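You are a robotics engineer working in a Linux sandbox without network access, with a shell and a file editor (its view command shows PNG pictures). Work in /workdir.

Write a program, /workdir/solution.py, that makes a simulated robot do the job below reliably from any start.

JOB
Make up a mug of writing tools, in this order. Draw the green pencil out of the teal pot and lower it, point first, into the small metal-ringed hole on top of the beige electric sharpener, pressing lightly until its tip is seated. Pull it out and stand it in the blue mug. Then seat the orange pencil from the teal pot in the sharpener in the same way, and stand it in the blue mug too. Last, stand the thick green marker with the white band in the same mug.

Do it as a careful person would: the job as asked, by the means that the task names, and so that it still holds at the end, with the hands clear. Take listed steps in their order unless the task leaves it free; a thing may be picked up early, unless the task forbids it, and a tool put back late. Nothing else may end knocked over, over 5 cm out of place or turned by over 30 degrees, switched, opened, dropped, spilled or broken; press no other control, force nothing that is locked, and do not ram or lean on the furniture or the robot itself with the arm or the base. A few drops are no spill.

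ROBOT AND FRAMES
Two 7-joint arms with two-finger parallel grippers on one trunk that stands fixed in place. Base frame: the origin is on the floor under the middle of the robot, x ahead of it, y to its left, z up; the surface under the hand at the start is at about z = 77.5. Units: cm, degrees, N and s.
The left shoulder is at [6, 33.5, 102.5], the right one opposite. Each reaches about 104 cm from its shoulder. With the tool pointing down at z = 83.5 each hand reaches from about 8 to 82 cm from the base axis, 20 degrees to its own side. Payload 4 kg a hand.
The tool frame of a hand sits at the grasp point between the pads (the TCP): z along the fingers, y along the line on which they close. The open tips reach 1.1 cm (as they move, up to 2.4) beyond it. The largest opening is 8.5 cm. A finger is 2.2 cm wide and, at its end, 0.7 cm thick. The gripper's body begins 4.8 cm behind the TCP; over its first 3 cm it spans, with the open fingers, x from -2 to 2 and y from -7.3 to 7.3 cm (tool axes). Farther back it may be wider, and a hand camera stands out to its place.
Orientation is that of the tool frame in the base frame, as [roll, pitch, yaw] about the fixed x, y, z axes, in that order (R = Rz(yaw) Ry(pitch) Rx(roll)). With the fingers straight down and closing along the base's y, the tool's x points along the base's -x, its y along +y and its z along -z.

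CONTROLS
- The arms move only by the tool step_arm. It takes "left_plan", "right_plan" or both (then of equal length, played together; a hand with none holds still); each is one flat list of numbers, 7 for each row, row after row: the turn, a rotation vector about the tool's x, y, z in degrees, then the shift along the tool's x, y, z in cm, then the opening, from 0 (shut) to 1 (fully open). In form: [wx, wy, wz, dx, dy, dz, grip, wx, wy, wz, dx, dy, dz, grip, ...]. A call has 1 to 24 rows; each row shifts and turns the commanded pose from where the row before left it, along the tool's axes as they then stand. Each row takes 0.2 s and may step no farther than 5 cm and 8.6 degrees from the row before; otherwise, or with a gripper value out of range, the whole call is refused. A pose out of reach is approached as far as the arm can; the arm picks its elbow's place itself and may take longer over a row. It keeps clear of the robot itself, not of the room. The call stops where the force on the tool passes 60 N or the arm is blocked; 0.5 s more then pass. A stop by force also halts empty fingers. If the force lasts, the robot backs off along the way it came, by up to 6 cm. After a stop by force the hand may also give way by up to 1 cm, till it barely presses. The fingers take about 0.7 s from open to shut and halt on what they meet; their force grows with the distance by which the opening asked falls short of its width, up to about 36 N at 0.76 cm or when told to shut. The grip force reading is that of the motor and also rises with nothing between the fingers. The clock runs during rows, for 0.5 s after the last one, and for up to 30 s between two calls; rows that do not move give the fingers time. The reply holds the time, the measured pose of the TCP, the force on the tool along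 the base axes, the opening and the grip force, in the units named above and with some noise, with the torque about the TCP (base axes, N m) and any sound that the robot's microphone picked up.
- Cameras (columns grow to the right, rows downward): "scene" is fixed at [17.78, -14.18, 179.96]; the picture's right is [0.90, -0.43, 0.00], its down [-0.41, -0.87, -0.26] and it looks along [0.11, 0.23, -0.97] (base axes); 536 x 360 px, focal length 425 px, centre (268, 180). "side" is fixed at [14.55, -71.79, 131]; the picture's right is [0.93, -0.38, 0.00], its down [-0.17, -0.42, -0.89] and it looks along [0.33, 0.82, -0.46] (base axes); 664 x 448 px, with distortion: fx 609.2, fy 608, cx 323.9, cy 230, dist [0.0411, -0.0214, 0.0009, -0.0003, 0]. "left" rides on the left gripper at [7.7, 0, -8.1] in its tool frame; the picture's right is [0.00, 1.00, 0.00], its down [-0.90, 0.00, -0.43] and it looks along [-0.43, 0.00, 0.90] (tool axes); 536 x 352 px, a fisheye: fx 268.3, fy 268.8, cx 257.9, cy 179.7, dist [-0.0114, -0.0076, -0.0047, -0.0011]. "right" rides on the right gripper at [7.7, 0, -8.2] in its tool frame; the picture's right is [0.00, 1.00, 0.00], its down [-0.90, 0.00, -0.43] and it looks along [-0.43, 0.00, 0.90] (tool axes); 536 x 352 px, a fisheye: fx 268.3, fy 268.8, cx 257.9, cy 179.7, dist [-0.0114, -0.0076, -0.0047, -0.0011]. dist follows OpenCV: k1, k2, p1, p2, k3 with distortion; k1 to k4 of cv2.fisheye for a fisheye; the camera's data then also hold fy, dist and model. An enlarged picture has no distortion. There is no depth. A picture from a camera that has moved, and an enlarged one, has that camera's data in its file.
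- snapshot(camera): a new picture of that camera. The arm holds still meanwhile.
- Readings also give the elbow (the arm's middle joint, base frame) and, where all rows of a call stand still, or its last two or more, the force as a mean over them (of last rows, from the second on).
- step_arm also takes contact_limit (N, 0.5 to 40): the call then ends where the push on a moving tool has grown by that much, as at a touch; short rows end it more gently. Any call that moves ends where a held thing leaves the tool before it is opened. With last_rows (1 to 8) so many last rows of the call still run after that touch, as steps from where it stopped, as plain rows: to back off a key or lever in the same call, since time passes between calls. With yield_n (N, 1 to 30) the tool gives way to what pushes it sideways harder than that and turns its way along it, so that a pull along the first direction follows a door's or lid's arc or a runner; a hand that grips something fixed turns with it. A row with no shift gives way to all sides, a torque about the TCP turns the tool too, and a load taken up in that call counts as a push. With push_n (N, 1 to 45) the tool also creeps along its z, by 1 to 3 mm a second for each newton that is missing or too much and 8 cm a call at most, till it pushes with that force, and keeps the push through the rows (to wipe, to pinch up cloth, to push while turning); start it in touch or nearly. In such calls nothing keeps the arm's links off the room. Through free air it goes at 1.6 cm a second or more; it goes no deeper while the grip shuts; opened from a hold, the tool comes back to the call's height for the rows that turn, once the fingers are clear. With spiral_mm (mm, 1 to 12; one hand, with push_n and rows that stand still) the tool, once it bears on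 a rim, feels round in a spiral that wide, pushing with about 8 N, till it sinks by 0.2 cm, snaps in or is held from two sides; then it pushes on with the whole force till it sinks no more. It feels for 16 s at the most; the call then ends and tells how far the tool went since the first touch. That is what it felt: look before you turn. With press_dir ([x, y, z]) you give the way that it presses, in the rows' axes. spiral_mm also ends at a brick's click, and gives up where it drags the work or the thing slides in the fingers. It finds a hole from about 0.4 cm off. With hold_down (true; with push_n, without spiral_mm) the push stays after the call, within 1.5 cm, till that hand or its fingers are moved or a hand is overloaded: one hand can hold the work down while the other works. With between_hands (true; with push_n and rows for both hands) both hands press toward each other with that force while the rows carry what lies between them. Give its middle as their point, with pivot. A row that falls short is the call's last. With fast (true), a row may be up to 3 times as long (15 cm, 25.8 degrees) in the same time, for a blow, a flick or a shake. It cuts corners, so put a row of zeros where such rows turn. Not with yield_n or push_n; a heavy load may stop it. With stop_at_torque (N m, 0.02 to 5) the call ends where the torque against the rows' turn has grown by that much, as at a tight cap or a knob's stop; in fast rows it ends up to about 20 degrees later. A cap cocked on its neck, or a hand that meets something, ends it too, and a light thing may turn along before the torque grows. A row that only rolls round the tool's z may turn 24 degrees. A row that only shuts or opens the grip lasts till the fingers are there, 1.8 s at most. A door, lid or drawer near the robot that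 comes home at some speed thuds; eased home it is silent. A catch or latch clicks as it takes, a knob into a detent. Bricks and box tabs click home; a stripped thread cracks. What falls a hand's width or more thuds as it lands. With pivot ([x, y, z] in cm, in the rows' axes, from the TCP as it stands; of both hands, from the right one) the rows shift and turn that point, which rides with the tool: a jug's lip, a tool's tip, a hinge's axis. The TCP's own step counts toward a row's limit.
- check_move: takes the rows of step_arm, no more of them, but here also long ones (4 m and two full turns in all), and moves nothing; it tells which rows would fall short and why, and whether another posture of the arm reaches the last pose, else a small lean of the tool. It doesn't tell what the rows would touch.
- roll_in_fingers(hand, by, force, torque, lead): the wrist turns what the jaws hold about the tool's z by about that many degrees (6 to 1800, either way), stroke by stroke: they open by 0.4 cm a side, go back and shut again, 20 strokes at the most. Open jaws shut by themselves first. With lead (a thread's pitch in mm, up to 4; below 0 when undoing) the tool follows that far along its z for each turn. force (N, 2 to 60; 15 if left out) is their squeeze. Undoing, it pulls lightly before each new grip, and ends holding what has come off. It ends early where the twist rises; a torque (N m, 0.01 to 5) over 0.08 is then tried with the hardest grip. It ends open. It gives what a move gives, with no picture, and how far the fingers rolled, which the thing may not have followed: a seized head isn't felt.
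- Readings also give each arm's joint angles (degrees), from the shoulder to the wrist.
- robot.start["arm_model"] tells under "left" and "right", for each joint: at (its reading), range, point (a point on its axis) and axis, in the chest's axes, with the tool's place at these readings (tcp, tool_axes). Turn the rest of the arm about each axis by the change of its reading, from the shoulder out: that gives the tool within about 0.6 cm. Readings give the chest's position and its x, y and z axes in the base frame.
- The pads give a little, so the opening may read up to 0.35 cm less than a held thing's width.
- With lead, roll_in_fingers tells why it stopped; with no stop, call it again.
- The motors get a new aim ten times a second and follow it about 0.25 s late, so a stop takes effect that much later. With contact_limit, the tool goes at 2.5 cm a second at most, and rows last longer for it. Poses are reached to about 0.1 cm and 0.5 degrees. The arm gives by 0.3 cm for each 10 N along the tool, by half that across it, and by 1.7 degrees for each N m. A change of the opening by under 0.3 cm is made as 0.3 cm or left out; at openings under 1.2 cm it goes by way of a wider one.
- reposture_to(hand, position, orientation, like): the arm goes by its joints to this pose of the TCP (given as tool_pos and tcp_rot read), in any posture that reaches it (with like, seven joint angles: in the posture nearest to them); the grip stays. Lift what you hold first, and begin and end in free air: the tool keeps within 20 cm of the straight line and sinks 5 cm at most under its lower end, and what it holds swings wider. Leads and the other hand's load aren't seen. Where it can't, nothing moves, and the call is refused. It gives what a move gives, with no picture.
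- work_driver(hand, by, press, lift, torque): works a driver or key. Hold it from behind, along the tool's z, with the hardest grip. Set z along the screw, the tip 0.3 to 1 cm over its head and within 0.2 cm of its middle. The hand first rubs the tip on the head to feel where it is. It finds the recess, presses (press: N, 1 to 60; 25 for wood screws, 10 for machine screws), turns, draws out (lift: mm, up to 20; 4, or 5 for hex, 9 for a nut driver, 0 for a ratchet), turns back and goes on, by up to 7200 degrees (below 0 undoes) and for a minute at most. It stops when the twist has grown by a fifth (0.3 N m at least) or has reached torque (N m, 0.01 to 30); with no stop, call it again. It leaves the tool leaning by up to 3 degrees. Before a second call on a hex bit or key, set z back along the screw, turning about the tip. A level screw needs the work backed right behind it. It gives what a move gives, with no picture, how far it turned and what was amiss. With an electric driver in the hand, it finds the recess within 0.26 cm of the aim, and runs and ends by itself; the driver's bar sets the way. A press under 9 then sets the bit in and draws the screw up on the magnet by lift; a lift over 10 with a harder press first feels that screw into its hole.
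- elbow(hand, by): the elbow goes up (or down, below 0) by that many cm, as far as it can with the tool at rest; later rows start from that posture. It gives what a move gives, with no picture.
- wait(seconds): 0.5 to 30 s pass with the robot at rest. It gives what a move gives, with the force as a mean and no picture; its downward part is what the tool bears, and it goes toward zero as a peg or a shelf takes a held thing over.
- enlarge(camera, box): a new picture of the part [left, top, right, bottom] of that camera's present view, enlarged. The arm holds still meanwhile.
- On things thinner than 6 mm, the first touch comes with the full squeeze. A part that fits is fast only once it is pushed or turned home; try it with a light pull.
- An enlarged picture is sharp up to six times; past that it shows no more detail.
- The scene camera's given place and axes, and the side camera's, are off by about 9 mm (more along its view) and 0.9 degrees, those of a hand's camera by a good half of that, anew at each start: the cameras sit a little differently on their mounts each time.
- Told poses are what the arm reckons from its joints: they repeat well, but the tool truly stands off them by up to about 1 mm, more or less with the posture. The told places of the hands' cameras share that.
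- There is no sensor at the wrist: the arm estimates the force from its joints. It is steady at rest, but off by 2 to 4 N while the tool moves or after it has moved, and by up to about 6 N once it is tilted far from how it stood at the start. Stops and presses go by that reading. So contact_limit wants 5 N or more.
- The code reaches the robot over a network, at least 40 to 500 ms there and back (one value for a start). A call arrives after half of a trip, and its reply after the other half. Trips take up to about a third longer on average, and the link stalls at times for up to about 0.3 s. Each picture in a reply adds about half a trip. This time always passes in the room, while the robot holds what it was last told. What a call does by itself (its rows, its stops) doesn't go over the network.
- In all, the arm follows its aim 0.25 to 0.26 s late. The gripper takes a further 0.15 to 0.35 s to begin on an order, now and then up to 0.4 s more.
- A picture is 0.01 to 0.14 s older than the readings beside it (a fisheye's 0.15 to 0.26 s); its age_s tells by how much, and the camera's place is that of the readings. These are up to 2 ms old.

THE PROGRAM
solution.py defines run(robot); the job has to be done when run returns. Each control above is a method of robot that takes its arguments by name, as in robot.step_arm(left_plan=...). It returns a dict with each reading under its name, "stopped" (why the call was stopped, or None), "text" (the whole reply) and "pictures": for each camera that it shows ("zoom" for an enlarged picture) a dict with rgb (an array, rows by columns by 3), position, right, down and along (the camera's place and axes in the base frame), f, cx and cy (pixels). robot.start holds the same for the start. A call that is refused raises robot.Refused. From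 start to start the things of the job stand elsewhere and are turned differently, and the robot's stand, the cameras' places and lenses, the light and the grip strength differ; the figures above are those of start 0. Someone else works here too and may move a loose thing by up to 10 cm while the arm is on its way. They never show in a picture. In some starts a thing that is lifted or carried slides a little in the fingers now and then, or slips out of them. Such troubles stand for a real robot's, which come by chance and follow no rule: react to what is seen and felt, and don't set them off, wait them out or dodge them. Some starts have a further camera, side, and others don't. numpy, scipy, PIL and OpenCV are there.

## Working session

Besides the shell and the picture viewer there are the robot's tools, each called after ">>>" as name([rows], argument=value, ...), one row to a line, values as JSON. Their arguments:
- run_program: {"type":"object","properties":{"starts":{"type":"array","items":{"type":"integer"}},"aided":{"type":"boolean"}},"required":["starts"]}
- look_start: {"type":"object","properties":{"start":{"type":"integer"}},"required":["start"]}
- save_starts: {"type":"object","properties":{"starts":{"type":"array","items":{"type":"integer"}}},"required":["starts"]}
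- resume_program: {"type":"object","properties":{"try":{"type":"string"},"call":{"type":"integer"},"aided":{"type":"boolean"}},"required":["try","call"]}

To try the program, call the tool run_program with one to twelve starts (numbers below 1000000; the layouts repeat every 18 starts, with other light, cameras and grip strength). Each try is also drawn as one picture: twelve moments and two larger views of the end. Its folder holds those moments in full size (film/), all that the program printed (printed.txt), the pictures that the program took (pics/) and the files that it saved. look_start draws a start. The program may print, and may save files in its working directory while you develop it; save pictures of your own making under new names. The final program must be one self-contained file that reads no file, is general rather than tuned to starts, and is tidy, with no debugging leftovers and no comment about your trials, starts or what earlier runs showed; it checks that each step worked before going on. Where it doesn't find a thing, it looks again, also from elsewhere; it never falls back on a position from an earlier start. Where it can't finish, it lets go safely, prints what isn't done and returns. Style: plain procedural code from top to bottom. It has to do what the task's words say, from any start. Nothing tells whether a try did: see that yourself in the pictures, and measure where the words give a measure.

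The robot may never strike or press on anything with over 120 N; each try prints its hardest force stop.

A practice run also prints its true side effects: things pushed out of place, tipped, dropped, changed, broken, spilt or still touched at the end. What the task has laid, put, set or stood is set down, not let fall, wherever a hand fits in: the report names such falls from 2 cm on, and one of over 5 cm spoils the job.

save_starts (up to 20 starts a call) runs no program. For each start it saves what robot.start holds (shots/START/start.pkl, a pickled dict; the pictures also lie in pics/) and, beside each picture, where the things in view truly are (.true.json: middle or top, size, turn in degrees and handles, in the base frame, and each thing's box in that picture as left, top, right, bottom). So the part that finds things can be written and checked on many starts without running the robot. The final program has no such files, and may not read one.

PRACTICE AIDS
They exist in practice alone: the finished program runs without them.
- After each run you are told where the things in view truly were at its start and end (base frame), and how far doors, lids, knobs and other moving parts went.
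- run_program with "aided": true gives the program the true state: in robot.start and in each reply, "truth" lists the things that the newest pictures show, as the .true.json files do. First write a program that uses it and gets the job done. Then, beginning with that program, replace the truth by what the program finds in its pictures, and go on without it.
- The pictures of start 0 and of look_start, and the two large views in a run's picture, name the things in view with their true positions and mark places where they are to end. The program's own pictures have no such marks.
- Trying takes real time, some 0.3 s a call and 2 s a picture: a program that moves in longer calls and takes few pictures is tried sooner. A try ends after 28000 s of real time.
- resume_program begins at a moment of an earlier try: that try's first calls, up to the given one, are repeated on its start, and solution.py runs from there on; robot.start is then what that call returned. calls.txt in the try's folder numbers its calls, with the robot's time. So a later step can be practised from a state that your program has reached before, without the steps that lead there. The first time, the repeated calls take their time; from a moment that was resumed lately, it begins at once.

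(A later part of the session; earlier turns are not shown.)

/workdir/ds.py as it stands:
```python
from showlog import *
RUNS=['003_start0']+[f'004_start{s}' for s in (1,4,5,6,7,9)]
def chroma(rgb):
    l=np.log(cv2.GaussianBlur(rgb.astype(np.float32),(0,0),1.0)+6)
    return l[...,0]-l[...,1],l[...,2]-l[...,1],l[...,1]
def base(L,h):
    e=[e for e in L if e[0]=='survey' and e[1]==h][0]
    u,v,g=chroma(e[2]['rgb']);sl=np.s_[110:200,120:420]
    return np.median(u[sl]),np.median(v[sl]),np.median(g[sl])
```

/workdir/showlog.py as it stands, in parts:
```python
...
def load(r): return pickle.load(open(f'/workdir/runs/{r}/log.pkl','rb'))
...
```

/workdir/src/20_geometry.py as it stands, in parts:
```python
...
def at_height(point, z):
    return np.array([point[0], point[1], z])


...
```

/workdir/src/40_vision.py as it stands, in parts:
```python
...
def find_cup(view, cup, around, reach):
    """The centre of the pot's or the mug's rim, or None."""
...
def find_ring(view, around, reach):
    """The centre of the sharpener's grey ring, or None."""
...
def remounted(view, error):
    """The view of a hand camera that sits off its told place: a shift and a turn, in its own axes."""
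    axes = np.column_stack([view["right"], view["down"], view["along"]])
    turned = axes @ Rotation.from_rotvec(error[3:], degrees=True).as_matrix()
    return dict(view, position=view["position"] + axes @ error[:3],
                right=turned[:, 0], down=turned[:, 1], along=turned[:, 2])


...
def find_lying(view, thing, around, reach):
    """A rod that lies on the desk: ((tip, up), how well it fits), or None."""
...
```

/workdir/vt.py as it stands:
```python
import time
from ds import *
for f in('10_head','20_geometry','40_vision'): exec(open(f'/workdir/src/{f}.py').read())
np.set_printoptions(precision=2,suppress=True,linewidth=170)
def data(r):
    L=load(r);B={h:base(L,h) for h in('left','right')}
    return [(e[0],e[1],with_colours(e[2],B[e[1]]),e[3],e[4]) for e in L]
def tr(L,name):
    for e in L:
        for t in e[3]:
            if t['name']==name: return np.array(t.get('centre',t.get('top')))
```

```bash
cd /workdir; cat > t2.py <<'E'
from vt import *
ERR=pickle.load(open('err.pkl','rb'))
for r in RUNS:
    L=data(r);L=[(a,h,remounted(v,ERR[r]) if h=='right' else v,t,p) for a,h,v,t,p in L]
    pot=tr(L,'teal pencil pot');hole=at_height(tr(L,'pencil sharpener hole'),87.6);mug=tr(L,'mug blue');mk=tr(L,'marker')
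    print('==',r)
    def show(res,true): return 'None' if res is None else f'{(res[0]-true)[:2]}{res[1]:.2f}'
    t0=time.time()
    print(' survey mug',show(find_cup(L[1][2],MUG,np.array([35,25,0]),25),mug),round(time.time()-t0,1),end=' ');t0=time.time()
    print('ring',show(find_ring(L[3][2],np.array([72,-2,0]),16),hole),round(time.time()-t0,1),'| false:',show(find_ring(L[1][2],np.array([35,25,0]),20),hole),show(find_cup(L[3][2],MUG,np.array([65,0,0]),20),mug))
    print(' pot',*[show(find_cup(e[2],POT,pot+1,4),pot) for e in L if e[0] in('pot','pre')][:5])
    print(' mug',*[show(find_cup(e[2],MUG,mug+1,5),mug) for e in L if e[0] in('mug','inmug') and 'dist' not in e[2]])
    for h in('right','left'): print(' ring',h,*[show(find_ring(e[2],hole+0.5,2.5),hole) for e in L if e[0]=='hole' and e[1]==h])
    for e in L:
        if e[0]=='marker':
            t0=time.time();res=find_lying(e[2],MARKER,mk+1,5);print(' marker',res and (res[0][0]-mk,res[0][1],round(res[1],2)),round(time.time()-t0,1),find_lying(e[2],GREEN_PENCIL,mk+1,5),end='')
    print()
E
python3 t2.py
```

```text
== 003_start0
 survey mug None 0.2 Traceback (most recent call last):
  File "/workdir/t2.py", line 10, in <module>
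    print('ring',show(find_ring(L[3][2],np.array([72,-2,0]),16),hole),round(time.time()-t0,1),'| false:',show(find_ring(L[1][2],np.array([35,25,0]),20),hole),show(find_cup(L[3][2],MUG,np.array([65,0,0]),20),mug))
                                                                                                              ~~~~~~~~~^^^^^^^^^^^^^^^^^^^^^^^^^^^^^^^^
  File "<string>", line 105, in find_ring
  File "<string>", line 60, in best_on_grid
  File "<string>", line 101, in score
  File "<string>", line 98, in circle
  File "<string>", line 27, in sample
cv2.error: OpenCV(4.12.0) /io/opencv/modules/imgproc/src/imgwarp.cpp:1713: error: (-215:Assertion failed) dst.cols < SHRT_MAX && dst.rows < SHRT_MAX && src.cols < SHRT_MAX && src.rows < SHRT_MAX in function 'remap'
```

```bash
cd /workdir && ls -la . src && cat src/10_head.py src/20_geometry.py
```

```text
.:
total 88
drwxr-xr-x  8 agent agent 4096 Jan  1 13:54 .
drwxr-xr-x 22 root  root  4096 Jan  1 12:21 ..
-rw-r--r--  1 agent agent 9743 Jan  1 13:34 aided_v1.py
-rw-r--r--  1 agent agent  410 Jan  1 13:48 ds.py
-rw-r--r--  1 agent agent  759 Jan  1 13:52 err.pkl
-rw-r--r--  1 agent agent 1685 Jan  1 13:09 kin.py
-rw-r--r--  1 agent agent  761 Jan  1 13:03 mont.py
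drwxr-xr-x  2 agent agent 4096 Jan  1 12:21 pics
drwxr-xr-x 12 agent agent 4096 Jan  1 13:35 runs
drwxr-xr-x 20 agent agent 4096 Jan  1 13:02 shots
-rw-r--r--  1 agent agent  525 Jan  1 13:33 showlog.py
-rw-r--r--  1 agent agent 9743 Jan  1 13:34 solution.py
drwxr-xr-x  2 agent agent 4096 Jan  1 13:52 src
drwxr-xr-x  3 agent agent 4096 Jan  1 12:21 start0
-rw-r--r--  1 agent agent 1345 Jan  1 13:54 t2.py
-rw-r--r--  1 agent agent  775 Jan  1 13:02 tools_truth.py
drwxr-xr-x  2 agent agent 4096 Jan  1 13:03 v
-rw-r--r--  1 agent agent  453 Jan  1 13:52 vt.py

src:
total 32
drwxr-xr-x 2 agent agent  4096 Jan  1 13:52 .
drwxr-xr-x 8 agent agent  4096 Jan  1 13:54 ..
-rw-r--r-- 1 agent agent  1636 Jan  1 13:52 10_head.py
-rw-r--r-- 1 agent agent  1780 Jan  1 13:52 20_geometry.py
-rw-r--r-- 1 agent agent 13220 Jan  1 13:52 40_vision.py
"""Make up a mug of writing tools.

The right hand does the work; the left hand only carries a second camera.
Lengths are in cm, angles in degrees and forces in N, all in the base frame.
A rod (a pencil or the marker) is a pair: its lower tip and the unit vector
from there towards its upper end.
"""
import itertools

import cv2
import numpy as np
from scipy.optimize import least_squares
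from scipy.spatial.transform import Rotation

HAND, EYE = "right", "left"
UP = np.array([0.0, 0.0, 1.0])

DESK = 77.5
POT = {"name": "pot", "colour": "teal", "radius": 4.0, "rim": DESK + 10.0, "floor": DESK + 0.5}
MUG = {"name": "mug", "colour": "blue", "radius": 3.9, "rim": DESK + 9.5, "floor": DESK + 0.7}
MUG_BORE = 3.5
SHARPENER_TOP = DESK + 10.0
SEAT_DEPTH = 5.0
RING_HEIGHT, RING_RADIUS, RING_WIDTH = SHARPENER_TOP + 0.1, 1.15, 0.56

# "paint" lists the coloured stretches, measured from the tip; "slant" is the angle between
# the rod and the fingers that hold it.
PENCIL = {"length": 17.6, "radius": 0.38, "paint": [(1.6, 16.0)], "slant": 36.0}
GREEN_PENCIL = dict(PENCIL, name="green pencil", colour="green")
ORANGE_PENCIL = dict(PENCIL, name="orange pencil", colour="orange")
MARKER = {"name": "marker", "colour": "green", "length": 13.0, "radius": 0.75,
          "paint": [(0.0, 6.7), (10.2, 13.0)], "slant": 45.0}

# Limits on log(red / green) and log(blue / green), relative to the colour of the desk.
COLOURS = {
    "green": ((-1.0, -0.2), (-0.7, -0.06)),
    "teal": ((-1.5, -0.25), (0.0, 0.27)),
    "blue": ((-1.5, -0.06), (0.36, 1.5)),
    "orange": ((0.24, 0.62), (-1.5, -0.36)),
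    "pink": ((0.19, 0.5), (-0.08, 0.17)),
}


# ---------------------------------------------------------------- geometry

def unit(v):
    return np.asarray(v, float) / np.linalg.norm(v)


def apart(a, b):
    return float(np.linalg.norm(np.asarray(a) - b))


def heading(azimuth):
    a = np.radians(azimuth)
    return np.stack([np.cos(a), np.sin(a), np.zeros_like(a)], -1)


def azimuth_of(v):
    return float(np.degrees(np.arctan2(v[1], v[0])))


def leaning(azimuth, lean):
    return heading(azimuth) * np.sin(np.radians(lean)) + UP * np.cos(np.radians(lean))


def angle_between(a, b):
    return float(np.degrees(np.arctan2(np.linalg.norm(np.cross(a, b)), np.dot(a, b))))


def at_height(point, z):
    return np.array([point[0], point[1], z])


def turn_onto(a, b):
    """The smallest rotation that takes direction a to direction b."""
    axis = np.cross(a, b)
    axis = axis / max(np.linalg.norm(axis), 1e-9)
    return Rotation.from_rotvec(axis * angle_between(a, b), degrees=True).as_matrix()


def pointing(azimuth, tilt):
    """Tool axes with the fingers tilted from straight down towards an azimuth, camera behind."""
    z, y = leaning(azimuth, 180.0 - tilt), heading(azimuth + 90.0)
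    return np.column_stack([np.cross(y, z), y, z])


def closest_to_lines(origins, directions):
    """The point nearest to several lines, and its distance from each."""
    across = [np.eye(3) - np.outer(d, d) for d in directions]
    point = np.linalg.lstsq(sum(across), sum(a @ o for a, o in zip(across, origins)), rcond=None)[0]
    return point, np.array([np.linalg.norm(a @ (point - o)) for a, o in zip(across, origins)])


def distance_to_segment(points, a, b):
    share = np.clip((points - a) @ (b - a) / np.dot(b - a, b - a), 0, 1)
    return np.linalg.norm(points - a - share[..., None] * (b - a), axis=-1)
```

```bash
cd /workdir && cat src/40_vision.py
```

```text
# ---------------------------------------------------------------- reading pictures

def project(view, points):
    offset = np.asarray(points, float) - view["position"]
    depth = np.maximum(offset @ view["along"], 1e-3)
    x, y = offset @ view["right"] / depth, offset @ view["down"] / depth
    radius = np.hypot(x, y) + 1e-9
    scale = 1.0
    if view.get("model") == "fisheye":
        t = np.arctan(radius)
        scale = t * np.polyval([*view["dist"][::-1], 1.0], t * t) / radius
    return np.stack([view["cx"] + view["f"] * x * scale,
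                     view["cy"] + view.get("fy", view["f"]) * y * scale], -1)


def sight_line(view, pixel):
    return unit(view["along"] + view["right"] * (pixel[0] - view["cx"]) / view["f"]
                + view["down"] * (pixel[1] - view["cy"]) / view["f"])


def sample(view, image, points):
    """The image's values where the points appear; NaN outside the picture."""
    pixels = project(view, points).astype(np.float32)
    table = pixels.reshape(-1, pixels.shape[-2], 2).clip(-9, 9999)
    values = cv2.remap(image, table, None, cv2.INTER_LINEAR, borderValue=np.nan)
    return values.reshape(pixels.shape[:-1])


def mean_seen(values, least=0.3):
    """Mean over the last axis of the values that are in the picture; 0 where too few are."""
    seen = np.isfinite(values).sum(-1)
    return np.nansum(values, -1) / np.maximum(seen, 1) * (seen >= least * values.shape[-1])


def with_colours(picture, desk_colour):
    logs = np.log(cv2.GaussianBlur(picture["rgb"].astype(np.float32), (0, 0), 1.0) + 6)
    return dict(picture, redness=logs[..., 0] - logs[..., 1] - np.float32(desk_colour[0]),
                blueness=logs[..., 2] - logs[..., 1] - np.float32(desk_colour[1]))


def colour_mask(view, colour):
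    mask = np.ones_like(view["redness"])
    for image, (low, high) in zip((view["redness"], view["blueness"]), COLOURS[colour]):
        mask *= np.clip(0.5 + np.minimum(image - low, high - image) / 0.08, 0, 1)
    return mask


def level_grid(centre, half, step):
    ticks = np.arange(-half, half + step / 2, step)
    x, y = np.meshgrid(ticks, ticks)
    return centre + np.stack([x, y, np.zeros_like(x)], -1)


def best_on_grid(score, centre, half, steps):
    """The level point near centre with the highest score, searched coarse to fine."""
    for step in steps:
        grid = level_grid(centre, half, step).reshape(-1, 3)
        scores = score(grid)
        centre, half = grid[np.argmax(scores)], 1.5 * step
    return centre, float(scores.max())


def find_cup(view, cup, around, reach):
    """The centre of the pot's or the mug's rim, or None."""
    mask = colour_mask(view, cup["colour"])
    radius, rim = cup["radius"], cup["rim"]
    turns = np.arange(0.0, 360.0, 12.0)
    front, back = np.cos(np.radians(turns)) > 0.4, np.cos(np.radians(turns)) < 0.1

    def score(centres):
        to_camera = view["position"] - centres
        spokes = heading(np.degrees(np.arctan2(to_camera[:, 1], to_camera[:, 0]))[:, None] + turns)

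        def circle(r, z, part=slice(None)):
            points = centres[:, None] + r * spokes[:, part] + (z - rim) * UP
            return mean_seen(sample(view, mask, points), 0.45)

        wall_in_view = np.clip(np.hypot(to_camera[:, 0], to_camera[:, 1]) / radius - 1, 0, 1)
        wall = circle(radius, rim - 1.0, front) + circle(radius, rim - 4.0, front)
        total = 0.25 * wall * wall_in_view - circle(radius + 0.5, rim, back)
        if cup is MUG:
            return total + circle(radius - 0.08, rim) - 2 * circle(radius - 0.55, rim)
        return total + circle(radius - 0.25, rim) - circle(radius + 1.5, rim, back)

    centre, best = best_on_grid(score, at_height(around, rim), reach, (0.4, 0.1))
    return (centre, best) if best > 0.45 else None


def find_ring(view, around, reach):
    """The centre of the sharpener's grey ring, or None."""
    grey = np.clip(view["blueness"], -0.1, 0.25)
    spokes = heading(np.arange(0.0, 360.0, 7.5))

    def score(centres):
        def circle(r):
            return sample(view, grey, centres[:, None] + r * spokes)

        edge = RING_WIDTH / 2
        ring = (circle(RING_RADIUS - edge / 2) + circle(RING_RADIUS + edge / 2)) / 2
        beside = np.maximum(circle(RING_RADIUS - 2 * edge), circle(RING_RADIUS + 2 * edge))
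        return mean_seen(np.clip(ring - beside, -0.08, 0.08), 0.6) / 0.08

    centre, best = best_on_grid(score, at_height(around, RING_HEIGHT), reach, (0.2, 0.05))
    if best < 0.35:
        return None
    radii = np.arange(0.5, 1.85, 0.02)
    for _ in range(3):
        profile = sample(view, grey, centre + radii[None, :, None] * spokes[:, None])
        inside = np.abs(radii - RING_RADIUS) < RING_WIDTH / 4
        level = np.median(profile[:, inside], axis=1, keepdims=True)
        housing = np.median(profile[:, radii > 1.65], axis=1, keepdims=True)
        usable = (level - housing)[:, 0] > 0.04
        if usable.sum() < len(spokes) / 2:
            return None
        on_ring = np.clip((profile - housing) / (level - housing + 1e-6), 0, 1)[usable]
        outer = RING_RADIUS + 0.02 * on_ring[:, radii > RING_RADIUS].sum(1)
        inner = RING_RADIUS - 0.02 * on_ring[:, radii < RING_RADIUS].sum(1)
        along = spokes[usable, :2]
        stretch = np.column_stack([along[:, 0] ** 2 - along[:, 1] ** 2, along[:, 0] * along[:, 1]])
        fit = least_squares(lambda p: along @ p[:2] + p[2] + stretch @ p[3:] - (outer + inner) / 2,
                            [0, 0, RING_RADIUS, 0, 0], loss="cauchy", f_scale=0.02)
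        centre = centre + [*fit.x[:2], 0.0]
    return centre, best


def eraser_pixels(view, around):
    size = 0.7 * view["f"] / apart(view["position"], around)
    disc = cv2.getStructuringElement(cv2.MORPH_ELLIPSE, (int(0.2 * size) * 2 + 1,) * 2)
    mask = cv2.morphologyEx((colour_mask(view, "pink") > 0.5).astype(np.uint8), cv2.MORPH_OPEN, disc)
    _, _, stats, centres = cv2.connectedComponentsWithStats(mask)
    return [centre for (_, _, width, height, area), centre in zip(stats[1:], centres[1:])
            if 0.3 * size ** 2 < area and max(width, height) < 2.3 * size]


def find_erasers(views, around, slack):
    """Erasers near a point that several views agree on: (place, {view number: pixel}) each."""
    pixels = [eraser_pixels(view, around) for view in views]
    found = []
    for i, j in itertools.combinations(range(len(views)), 2):
        for a, b in itertools.product(pixels[i], pixels[j]):
            point, misses = closest_to_lines([views[i]["position"], views[j]["position"]],
                                             [sight_line(views[i], a), sight_line(views[j], b)])
            if misses.max() > slack or apart(point[:2], around[:2]) > 11 or abs(point[2] - around[2]) > 7:
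                continue
            seen = {}
            for k, view in enumerate(views):
                limit = 2 * slack * view["f"] / apart(view["position"], point)
                near = min(pixels[k], key=lambda p: apart(p, project(view, point)), default=None)
                if near is not None and apart(near, project(view, point)) < limit:
                    seen[k] = tuple(near)
            if len(seen) >= max(2, len(views) - 2):
                point, misses = closest_to_lines([views[k]["position"] for k in seen],
                                                 [sight_line(views[k], p) for k, p in seen.items()])
                found.append((misses.mean() / slack - len(seen), point, seen))
    erasers, used = [], set()
    for _, point, seen in sorted(found, key=lambda f: f[0]):
        if not used & set(seen.items()):
            erasers.append((point, seen))
            used |= set(seen.items())
    return erasers


def remounted(view, error):
    """The view of a hand camera that sits off its told place: a shift and a turn, in its own axes."""
    axes = np.column_stack([view["right"], view["down"], view["along"]])
    turned = axes @ Rotation.from_rotvec(error[3:], degrees=True).as_matrix()
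    return dict(view, position=view["position"] + axes @ error[:3],
                right=turned[:, 0], down=turned[:, 1], along=turned[:, 2])


def fit_mount(views, erasers):
    """The mount error that makes the views agree on the erasers, and the misfit that is left."""
    def misses(error):
        moved = [remounted(view, error) for view in views]
        return np.concatenate([
            closest_to_lines([moved[k]["position"] for k in seen],
                             [sight_line(moved[k], p) for k, p in seen.items()])[1]
            for _, seen in erasers])

    fit = least_squares(lambda e: np.r_[misses(e) / 0.06, e / 0.4], np.zeros(6), loss="soft_l1")
    return fit.x, float(np.median(misses(fit.x)))


def trace_rod(view, thing, rod, stretch, slack):
    """Finds a rod's paint beside where it is expected.

    stretch is the part to look at, measured from the tip; slack is how far aside each end of
    that part may lie. Gives points on the seen centre line: (first paint, last paint).
    """
    tip, up = rod
    across = unit(np.cross(up, tip - view["position"]))
    step, radius = 0.04, thing["radius"]
    along = np.arange(stretch[0], stretch[1], 0.1)
    half = int((max(slack) + 2.5 * radius) / step)
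    aside = step * np.arange(-half, half + 1)
    strip = np.nan_to_num(sample(view, colour_mask(view, thing["colour"]),
                                 tip + along[:, None, None] * up + aside[None, :, None] * across))

    offsets = step * np.arange(-int(2 * radius / step), int(2 * radius / step) + 1)
    core, flank = np.abs(offsets) < 0.8 * radius, np.abs(offsets) > 1.35 * radius
    ridge = cv2.filter2D(strip, -1, (core / core.sum() - flank / flank.sum())[None])
    share = (along - along[0]) / (along[-1] - along[0])
    ends = np.array(list(itertools.product(*(np.arange(-s, s + 0.01, 0.12) for s in slack))))
    lines = ends[:, :1] * (1 - share) + ends[:, 1:] * share
    rows = np.arange(len(along))
    line = lines[np.argmax(ridge[rows, np.rint(lines / step).astype(int) + half].sum(1))]

    for _ in range(2):
        band = strip * (np.abs(aside - line[:, None]) < 1.7 * radius)
        width = band.sum(1) * step
        painted = (width > radius) & (ridge[rows, np.rint(line / step).astype(int).clip(-half, half) + half] > 0.3)
        if painted.sum() < 25:
            return None
        middle = band[painted] @ aside / band[painted].sum(1)
        fit = least_squares(lambda p: np.polyval(p, along[painted]) - middle,
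                            np.polyfit(along, line, 1), loss="cauchy", f_scale=0.03)
        line = np.polyval(fit.x, along)
    solid = np.flatnonzero(np.convolve(painted, np.ones(7), "valid") == 7)
    if len(solid) == 0:
        return None
    return [tip + along[i] * up + line[i] * across for i in (solid[0], solid[-1] + 6)]


def line_from_traces(views, traces, guess):
    """The straight line that the traces of several views show: a point on it and its direction."""
    normals = np.array([unit(np.cross(a - view["position"], b - view["position"]))
                        for view, (a, b) in zip(views, traces)])
    up = np.linalg.svd(normals)[2][-1]
    up = up * np.sign(up @ guess[1])
    levels = [normal @ view["position"] for normal, view in zip(normals, views)]
    return np.linalg.lstsq(np.vstack([normals, up]), [*levels, up @ guess[0]], rcond=None)[0], up


def along_line(line, view, point):
    """How far along the line the camera's sight line through the point passes it."""
    sight = unit(point - view["position"])
    return float((closest_to_lines([line[0], point], [line[1], sight])[0] - line[0]) @ line[1])


def find_lying(view, thing, around, reach):
    """A rod that lies on the desk: ((tip, up), how well it fits), or None."""
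    step, radius, length = 0.2, thing["radius"], thing["length"]
    grid = level_grid(at_height(around, DESK + radius), reach + length / 2, step)
    paint, pink = (np.nan_to_num(sample(view, cv2.blur(colour_mask(view, colour), (2, 2)), grid))
                   for colour in (thing["colour"], "pink"))
    if paint.sum() * step ** 2 < 3:
        return None
    kernel = level_grid(np.zeros(3), step * int(length / 2 / step + 6), step)
    best = (0.0, None)
    for azimuth in np.arange(0.0, 360.0, 3.0):
        along = kernel @ heading(azimuth) + length / 2
        aside = np.abs(kernel @ heading(azimuth + 90))
        on_rod, core = (along > 0) & (along < length), aside < 0.75 * radius
        painted = core & np.any([(along > a) & (along < b) for a, b in thing["paint"]], axis=0)
        bare = core & ~painted & (along > -1) & (along < length + 1)
        flank = on_rod & (aside > 1.3 * radius) & (aside < 1.3 * radius + 0.6)
        score = cv2.filter2D(paint, -1, painted / painted.sum() - flank / flank.sum() - 0.5 * bare / bare.sum())
        if thing is not MARKER:
            eraser = core & on_rod & (along > length - 0.7)
            score += 0.2 * cv2.filter2D(pink, -1, eraser / eraser.sum())
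        place = np.unravel_index(np.argmax(score), score.shape)
        if score[place] > best[0]:
            best = (float(score[place]), (grid[place] - heading(azimuth) * length / 2, heading(azimuth)))
    return (best[1], best[0]) if best[0] > 0.55 else None
```

```bash
cd /workdir && cat aided_v1.py && cat kin.py vt.py t2.py ds.py showlog.py mont.py
```

```text
import numpy as np, cv2, time, pickle
from scipy.spatial.transform import Rotation as Rot
UP=np.array([0,0,1.])
now={};grip={'left':1.0,'right':1.0};mount={};LOG=[];T=[]
def unit(v): return np.asarray(v,float)/np.linalg.norm(v)
def heading(a): return np.array([np.cos(np.radians(a)),np.sin(np.radians(a)),0])
def ori(az,tilt):
    z=heading(az)*np.sin(np.radians(tilt))-UP*np.cos(np.radians(tilt));y=heading(az+90)
    return np.c_[np.cross(y,z),y,z]
def turn_onto(a,b):
    c=np.cross(a,b);s=np.linalg.norm(c)
    return Rot.from_rotvec(c/max(s,1e-9)*np.arctan2(s,a@b)).as_matrix()
def pose(h): return np.array(now[h+'_tool_pos']),Rot.from_euler('xyz',now[h+'_tcp_rot'],degrees=True).as_matrix()
def path_rows(P,Q,p,R,g,extra=0,step=3.0,turn=7.5):
    swing=Rot.from_matrix(turn_onto(Q[:,2],R[:,2])).as_rotvec()
    tw=Rot.from_matrix((Rot.from_rotvec(swing).as_matrix()@Q).T@R).as_rotvec()[2]
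    tw-=extra*np.sign(tw)*2*np.pi
    n=int(max(1,np.ceil(np.linalg.norm(p-P)/step),np.ceil(np.degrees(np.hypot(np.linalg.norm(swing),tw))/turn)))
    F=[Rot.from_rotvec(swing*i/n).as_matrix()@Q@Rot.from_rotvec([0,0,tw*i/n]).as_matrix() for i in range(n+1)]
    return [[*Rot.from_matrix(a.T@b).as_rotvec(degrees=True),*(a.T@(p-P)/n),g] for a,b in zip(F,F[1:])]
def flat(rows): return [float(x) for r in rows for x in r]
def play(robot,h,rows,**kw):
    for i in range(0,len(rows),24):
        r=robot.step_arm(**{h+'_plan':flat(rows[i:i+24])},**kw);now.update(r)
        if r['stopped']: print('STOP',r['stopped']);break
    print('  at',h,now[h+'_tool_pos'],now[h+'_tcp_rot'],now[h+'_joint angles'],now[h+'_wrist_force'],now[h+'_width'],now['clock'],[l for l in r['text'].split('\n') if not l.startswith(('left','right','chest','clock'))])
    return r['stopped']
def move(robot,h,p,R=None,step=3.0,**kw):
    P,Q=pose(h);R=Q if R is None else R;p=np.array(p,float)
    extra=0
    if np.degrees(Rot.from_matrix(Q.T@R).magnitude())>60:
        for extra in (0,1):
            t=robot.check_move(**{h+'_plan':flat(path_rows(P,Q,p,R,grip[h],extra,20,30))})['text']
            print('check',extra,t)
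            if 'every row' in t: break
        else: extra=0
    return play(robot,h,path_rows(P,Q,p,R,grip[h],extra,step),**kw)
def fingers(robot,h,g):
    grip[h]=g;play(robot,h,[[0,0,0,0,0,0,g]]*2)
def camera(h):
    P,Q=pose(h);c=dict(mount[h]);c['position']=P+Q@c['position']
    for k in('right','down','along'): c[k]=Q@c[k]
    return c
def project(c,X):
    X=np.asarray(X,float)-c['position'];x,y,z=X@c['right'],X@c['down'],np.maximum(X@c['along'],1e-3)
    x=x/z;y=y/z
    if c.get('model')=='fisheye':
        r=np.hypot(x,y)+1e-9;t=np.arctan(r);k=c['dist'];s=t*(1+k[0]*t**2+k[1]*t**4+k[2]*t**6+k[3]*t**8)/r;x=x*s;y=y*s
    return np.stack([c['cx']+c['f']*x,c['cy']+c.get('fy',c['f'])*y],-1)
def zoom(robot,h,pts,margin,tag):
    c=camera(h);pts=np.atleast_2d(pts);uv=project(c,pts);m=margin*c['f']/np.linalg.norm(pts-c['position'],axis=1)[:,None]
    H,W=c['rgb'].shape[:2]
    box=np.r_[np.clip((uv-m).min(0),0,[W-20,H-20]),np.clip((uv+m).max(0),20,[W,H])]
    r=robot.enlarge(camera=h,box=[int(b) for b in box])
    LOG.append((tag,h,r['pictures']['zoom'],r.get('truth'),pose(h)));T.extend(r['truth']);return r
def snap(robot,h,tag):
    r=robot.snapshot(camera=h);LOG.append((tag,h,r['pictures'][h],r.get('truth'),pose(h)));return r
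def settle(robot): now.update(robot.wait(seconds=0.5))
def aim(target,az,tilt,dist,h):
    R=ori(az,tilt);c=mount[h]
    return np.asarray(target)-dist*(R@c['along'])-R@c['position'],R
def run(robot):
    try: job(robot)
    finally: pickle.dump(LOG,open('log.pkl','wb'))
def job(robot):
    now.update(robot.start)
    for h in grip:
        P,Q=pose(h);c=dict(robot.start['pictures'][h]);c['position']=Q.T@(c['position']-P)
        for k in('right','down','along'): c[k]=Q.T@c[k]
        mount[h]=c
    def add(t):
        T.extend(t['things'] if isinstance(t,dict) else t)
    add(robot.start['truth'])
    H='right';L='left'
    park=([45,62,118],ori(50,0))
    move(robot,L,[38,25,122],ori(0,-5));settle(robot);add(snap(robot,L,'survey')['truth'])
    zoom(robot,L,[[20,0,80],[50,50,80],[20,50,80],[50,0,80]],0,'survey')
    move(robot,H,[42,-18,122],ori(0,0));settle(robot);add(snap(robot,H,'survey')['truth'])
    add(zoom(robot,H,[[60,-20,87],[85,15,87],[85,-20,87],[60,15,87]],0,'surveyback')['truth'])
    move(robot,L,*park)
    g=lambda n:[t for t in T if t['name']==n][-1]
    pot=np.array(g('teal pencil pot')['centre']);hole=np.array(g('pencil sharpener hole')['top'])+[0,0,5];mug=np.array(g('mug blue')['top'])
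    marker=np.array(g('marker')['centre'])
    print(pot,hole,mug,marker)
    for name,th,lean in(('green',-36,40),('orange',36,160)):
        c=pot+[0,0,10]
        for az,tilt in((100,-8),(60,-5),(150,-8)):
            move(robot,H,*aim(c,az,tilt,26,H));settle(robot);zoom(robot,H,c,9,'pot')
        pot=np.array(g('teal pencil pot')['centre']);print('pot now',pot)
        up=heading(th)*np.sin(np.radians(10.2))+UP*np.cos(np.radians(10.2))
        mid=pot+heading(th)*3.35;mid[2]=86.75
        tcp=mid+up*(8.8-2.8);R=turn_onto(UP,up)@ori(100,32)
        fingers(robot,H,0.45)
        move(robot,H,tcp+up*9,R);settle(robot);zoom(robot,H,[tcp+up*3,tcp-up*6],5,'pre')
        move(robot,H,tcp+up*2-R[:,2]*5,R);settle(robot);zoom(robot,H,[tcp+up*3,tcp-up*6],3,'pre2')
        move(robot,H,tcp,R,1.0);settle(robot);snap(robot,H,'at')
        fingers(robot,H,0)
        P,Q=pose(H);d=Q.T@-up;tip=Q.T@(mid-up*8.8-P)
        move(robot,H,tcp+up*14,R,2);settle(robot)
        def held(h,tag,m=2):
            P,Q=pose(H);r=zoom(robot,h,[P+Q@tip,P+Q@(tip-d*12)],m,tag)
            print(tag,'expect',np.round(P+Q@(tip-d*8.8),2),[t for t in (r['truth']['things'] if isinstance(r['truth'],dict) else r['truth']) if t['name'] in('pencil','marker') and np.linalg.norm(np.array(t['centre'])-(P+Q@(tip-d*8.8)))<4])
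        held(H,'lifted')
        R=ori(60,32);R=turn_onto(R@d,-UP)@R
        move(robot,H,hole+[0,0,5]-R@tip,R)
        move(robot,L,*aim(hole+[0,0,5],-28,35,33,L));settle(robot)
        held(H,'held');held(L,'held');zoom(robot,H,hole,5,'hole');zoom(robot,L,hole,5,'hole');snap(robot,L,'holeL')
        move(robot,H,hole+[0,0,1.5]-R@tip,R);settle(robot)
        held(H,'held');held(L,'held');zoom(robot,H,hole,4,'hole');zoom(robot,L,hole,4,'hole')
        move(robot,H,hole+[0,0,-4]-R@tip,R,0.3,contact_limit=5);settle(robot)
        print('force',now['right_mean force'])
        for k in range(8):
            st=move(robot,H,pose(H)[0]-[0,0,0.25],None,0.08,contact_limit=5);settle(robot)
            P,Q=pose(H);print('tip',P+Q@tip,'force',now['right_mean force'])
            if st or now['right_mean force'][2]>4: break
        held(L,'seated');held(H,'seated')
        move(robot,H,hole+[0,0,5]-R@tip,R,1.5);settle(robot);held(H,'out')
        move(robot,L,*park)
        up=heading(lean)*np.sin(np.radians(12))+UP*np.cos(np.radians(12))
        R=ori(100,32);R=turn_onto(R@d,-up)@R
        foot=mug+heading(lean)*1.2
        move(robot,H,pose(H)[0]+[-10,0,6])
        move(robot,H,foot+up*20-R@tip,R);settle(robot);zoom(robot,H,mug+[0,0,6],9,'mug');T.extend(snap(robot,H,'mugn')['truth']);m2=np.array(g('mug blue')['top']);print('mug now',m2,m2-mug);foot=foot+m2-mug;mug=m2
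        move(robot,H,foot+up*11-R@tip,R);settle(robot);zoom(robot,H,mug+[0,0,6],8,'mug')
        move(robot,H,foot+up*1-R@tip,R,1.5)
        move(robot,H,foot-up*0.6-R@tip,R,0.1,contact_limit=5);settle(robot)
        P,Q=pose(H);print('tip',P+Q@tip,'force',now['right_mean force'])
        move(robot,H,P+up*0.1)
        fingers(robot,H,0.3)
        move(robot,H,P+up*10-Q[:,2]*3,None,1.5)
        fingers(robot,H,1)
        c=mug+[0,0,13]
        move(robot,H,pose(H)[0]+[0,0,8])
        move(robot,H,*aim(c,100,20,33,H));settle(robot);r=zoom(robot,H,c,10,'inmug')
        move(robot,H,[45,-5,115],ori(100,0))
    move(robot,H,*aim(marker,100,-10,38,H));settle(robot);zoom(robot,H,marker,12,'marker');print(g('marker'));marker=np.array(g('marker')['centre'])
    R=ori(90,45)@np.diag([-1,-1,1.]);tcp=marker+[0,-5-0.9,0];tcp[2]=80.1
    move(robot,H,tcp+[0,0,25],R)
    fingers(robot,H,0.5)
    move(robot,H,tcp+[0,0,6],R);settle(robot);zoom(robot,H,marker,8,'marker');snap(robot,H,'markern');print(g('marker'))
    move(robot,H,tcp,R,0.5,contact_limit=6);settle(robot)
    fingers(robot,H,0)
    P,Q=pose(H);d=Q.T@[0,1,0];tip=Q.T@(marker+[0,6.5,0]-P)
    move(robot,H,tcp+[0,-2,1],R,1)
    move(robot,H,tcp+[0,-6,28],R);settle(robot);held(H,'mlifted')
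    R=ori(90,45)
    move(robot,H,[48,-15,110],R)
    R=ori(60,45);R=turn_onto(R@d,-UP)@R
    move(robot,H,hole+[-5,0,7]-R@tip,R)
    move(robot,L,*aim(hole+[-5,0,10],-28,35,33,L));settle(robot)
    held(H,'mheld');held(L,'mheld')
    move(robot,L,*park)
    lean=280;az=100
    if np.linalg.norm((mug-pot)[:2])<24: az=160
    up=heading(lean)*np.sin(np.radians(10))+UP*np.cos(np.radians(10))
    R=ori(az,45);R=turn_onto(R@d,-up)@R
    foot=mug+heading(lean)*1.0
    move(robot,H,pose(H)[0]+[-10,0,6])
    move(robot,H,foot+up*21-R@tip,R);settle(robot);zoom(robot,H,mug+[0,0,6],9,'mug');T.extend(snap(robot,H,'mugn')['truth']);m2=np.array(g('mug blue')['top']);print('mug now',m2,m2-mug);foot=foot+m2-mug;mug=m2
    move(robot,H,foot+up*11-R@tip,R);settle(robot);zoom(robot,H,mug+[0,0,6],8,'mug')
    move(robot,H,foot+up*1-R@tip,R,1.5)
    move(robot,H,foot-up*0.6-R@tip,R,0.1,contact_limit=5);settle(robot)
    P,Q=pose(H);print('tip',P+Q@tip,'force',now['right_mean force'])
    move(robot,H,P+up*0.1)
    fingers(robot,H,0.35)
    move(robot,H,P+up*8-Q[:,2]*3,None,1.5)
    move(robot,H,pose(H)[0]+[0,0,10])
    fingers(robot,H,1)
    c=mug+[0,0,13]
    move(robot,H,*aim(c,100,20,33,H));settle(robot);r=zoom(robot,H,c,10,'inmug')
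import pickle,numpy as np
from scipy.spatial.transform import Rotation as Rot
from scipy.optimize import least_squares
D=pickle.load(open('/workdir/shots/0/start.pkl','rb'))
CH=np.array([0,0,102.48])
def fk(hand,q):
    m=D['arm_model'][hand]
    R=np.eye(3);t=np.zeros(3);pts=[];axs=[]
    for i in range(7):
        a=np.array(m['axis'][i]);p=np.array(m['point'][i])
        pts.append(R@p+t+CH);axs.append(R@a)
        Ri=Rot.from_rotvec(a/np.linalg.norm(a)*np.radians(q[i]-m['at'][i])).as_matrix()
        t=t+R@(p-Ri@p);R=R@Ri
    return R@np.array(m['tcp'])+t+CH,R@np.array(m['tool_axes']).T,np.array(pts),np.array(axs)
def ori(az,tilt,top=False):
    az,a=np.radians([az,tilt])
    z=np.array([np.sin(a)*np.cos(az),np.sin(a)*np.sin(az),-np.cos(a)])
    y=np.array([-np.sin(az),np.cos(az),0])*(-1 if top else 1)
    return np.c_[np.cross(y,z),y,z]
def ik(hand,p,R,q0,it=100):
    m=D['arm_model'][hand];rg=np.array(m['range']);q=np.array(q0,float)
    for k in range(it):
        P,Q,pts,axs=fk(hand,q)
        e=np.r_[(p-P)/30,Rot.from_matrix(R@Q.T).as_rotvec()]
        if np.abs(e).max()<1e-3: return q
        J=np.r_[np.cross(axs,P-pts).T/30,axs.T]
        dq=J.T@np.linalg.solve(J@J.T+0.003*np.eye(6),e)
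        dq*=min(1,0.4/np.abs(dq).max())
        q=np.clip(q+np.degrees(dq),rg[:,0],rg[:,1])
    return None
def sols(hand,p,R,n=60):
    rg=np.array(D['arm_model'][hand]['range']);rng=np.random.default_rng(0);out=[]
    for k in range(n):
        q0=rng.uniform(rg[:,0],rg[:,1]);q0[1]=abs(q0[1])*0.6
        q=ik(hand,np.array(p,float),R,q0,60)
        if q is not None:
            out.append((np.minimum(q-rg[:,0],rg[:,1]-q).min(),q,fk(hand,q)[2][3]))
    return out
import time
from ds import *
for f in('10_head','20_geometry','40_vision'): exec(open(f'/workdir/src/{f}.py').read())
np.set_printoptions(precision=2,suppress=True,linewidth=170)
def data(r):
    L=load(r);B={h:base(L,h) for h in('left','right')}
    return [(e[0],e[1],with_colours(e[2],B[e[1]]),e[3],e[4]) for e in L]
def tr(L,name):
    for e in L:
        for t in e[3]:
            if t['name']==name: return np.array(t.get('centre',t.get('top')))
from vt import *
ERR=pickle.load(open('err.pkl','rb'))
for r in RUNS:
    L=data(r);L=[(a,h,remounted(v,ERR[r]) if h=='right' else v,t,p) for a,h,v,t,p in L]
    pot=tr(L,'teal pencil pot');hole=at_height(tr(L,'pencil sharpener hole'),87.6);mug=tr(L,'mug blue');mk=tr(L,'marker')
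    print('==',r)
    def show(res,true): return 'None' if res is None else f'{(res[0]-true)[:2]}{res[1]:.2f}'
    t0=time.time()
    print(' survey mug',show(find_cup(L[1][2],MUG,np.array([35,25,0]),25),mug),round(time.time()-t0,1),end=' ');t0=time.time()
    print('ring',show(find_ring(L[3][2],np.array([72,-2,0]),16),hole),round(time.time()-t0,1),'| false:',show(find_ring(L[1][2],np.array([35,25,0]),20),hole),show(find_cup(L[3][2],MUG,np.array([65,0,0]),20),mug))
    print(' pot',*[show(find_cup(e[2],POT,pot+1,4),pot) for e in L if e[0] in('pot','pre')][:5])
    print(' mug',*[show(find_cup(e[2],MUG,mug+1,5),mug) for e in L if e[0] in('mug','inmug') and 'dist' not in e[2]])
    for h in('right','left'): print(' ring',h,*[show(find_ring(e[2],hole+0.5,2.5),hole) for e in L if e[0]=='hole' and e[1]==h])
    for e in L:
        if e[0]=='marker':
            t0=time.time();res=find_lying(e[2],MARKER,mk+1,5);print(' marker',res and (res[0][0]-mk,res[0][1],round(res[1],2)),round(time.time()-t0,1),find_lying(e[2],GREEN_PENCIL,mk+1,5),end='')
    print()
from showlog import *
RUNS=['003_start0']+[f'004_start{s}' for s in (1,4,5,6,7,9)]
def chroma(rgb):
    l=np.log(cv2.GaussianBlur(rgb.astype(np.float32),(0,0),1.0)+6)
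    return l[...,0]-l[...,1],l[...,2]-l[...,1],l[...,1]
def base(L,h):
    e=[e for e in L if e[0]=='survey' and e[1]==h][0]
    u,v,g=chroma(e[2]['rgb']);sl=np.s_[110:200,120:420]
    return np.median(u[sl]),np.median(v[sl]),np.median(g[sl])
import pickle,sys,cv2,numpy as np
from mont import mont
def load(r): return pickle.load(open(f'/workdir/runs/{r}/log.pkl','rb'))
if __name__=='__main__':
    L=load(sys.argv[1]);tags=sys.argv[4:]
    ims=[]
    for i,e in enumerate(L):
        if e[0] in tags or str(i) in tags:
            im=e[2]['rgb'][:,:,::-1].copy();cv2.putText(im,f'{i} {e[0]} {e[1]} f{e[2]["f"]:.0f}',(3,16),0,0.6,(0,255,255),2);ims.append(im)
    mont(ims,'v/a.png',int(sys.argv[2]),float(sys.argv[3]))
    print([(i,e[0]) for i,e in enumerate(L)])
import cv2,sys,numpy as np
def mont(files,out,cols=3,scale=1.0,label=True):
    ims=[cv2.imread(f) if isinstance(f,str) else f for f in files]
    h=max(i.shape[0] for i in ims);w=max(i.shape[1] for i in ims)
    rows=(len(ims)+cols-1)//cols
    M=np.zeros((rows*h,cols*w,3),np.uint8)
    for k,i in enumerate(ims):
        M[(k//cols)*h:(k//cols)*h+i.shape[0],(k%cols)*w:(k%cols)*w+i.shape[1]]=i
        if label and isinstance(files[k],str): cv2.putText(M,files[k][-32:],((k%cols)*w+3,(k//cols)*h+12),0,0.45,(0,255,255),1)
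    if scale!=1: M=cv2.resize(M,None,fx=scale,fy=scale,interpolation=cv2.INTER_CUBIC if scale>1 else cv2.INTER_AREA)
    cv2.imwrite(out,M)
if __name__=='__main__':
    mont(sys.argv[4:],sys.argv[1],int(sys.argv[2]),float(sys.argv[3]))
```

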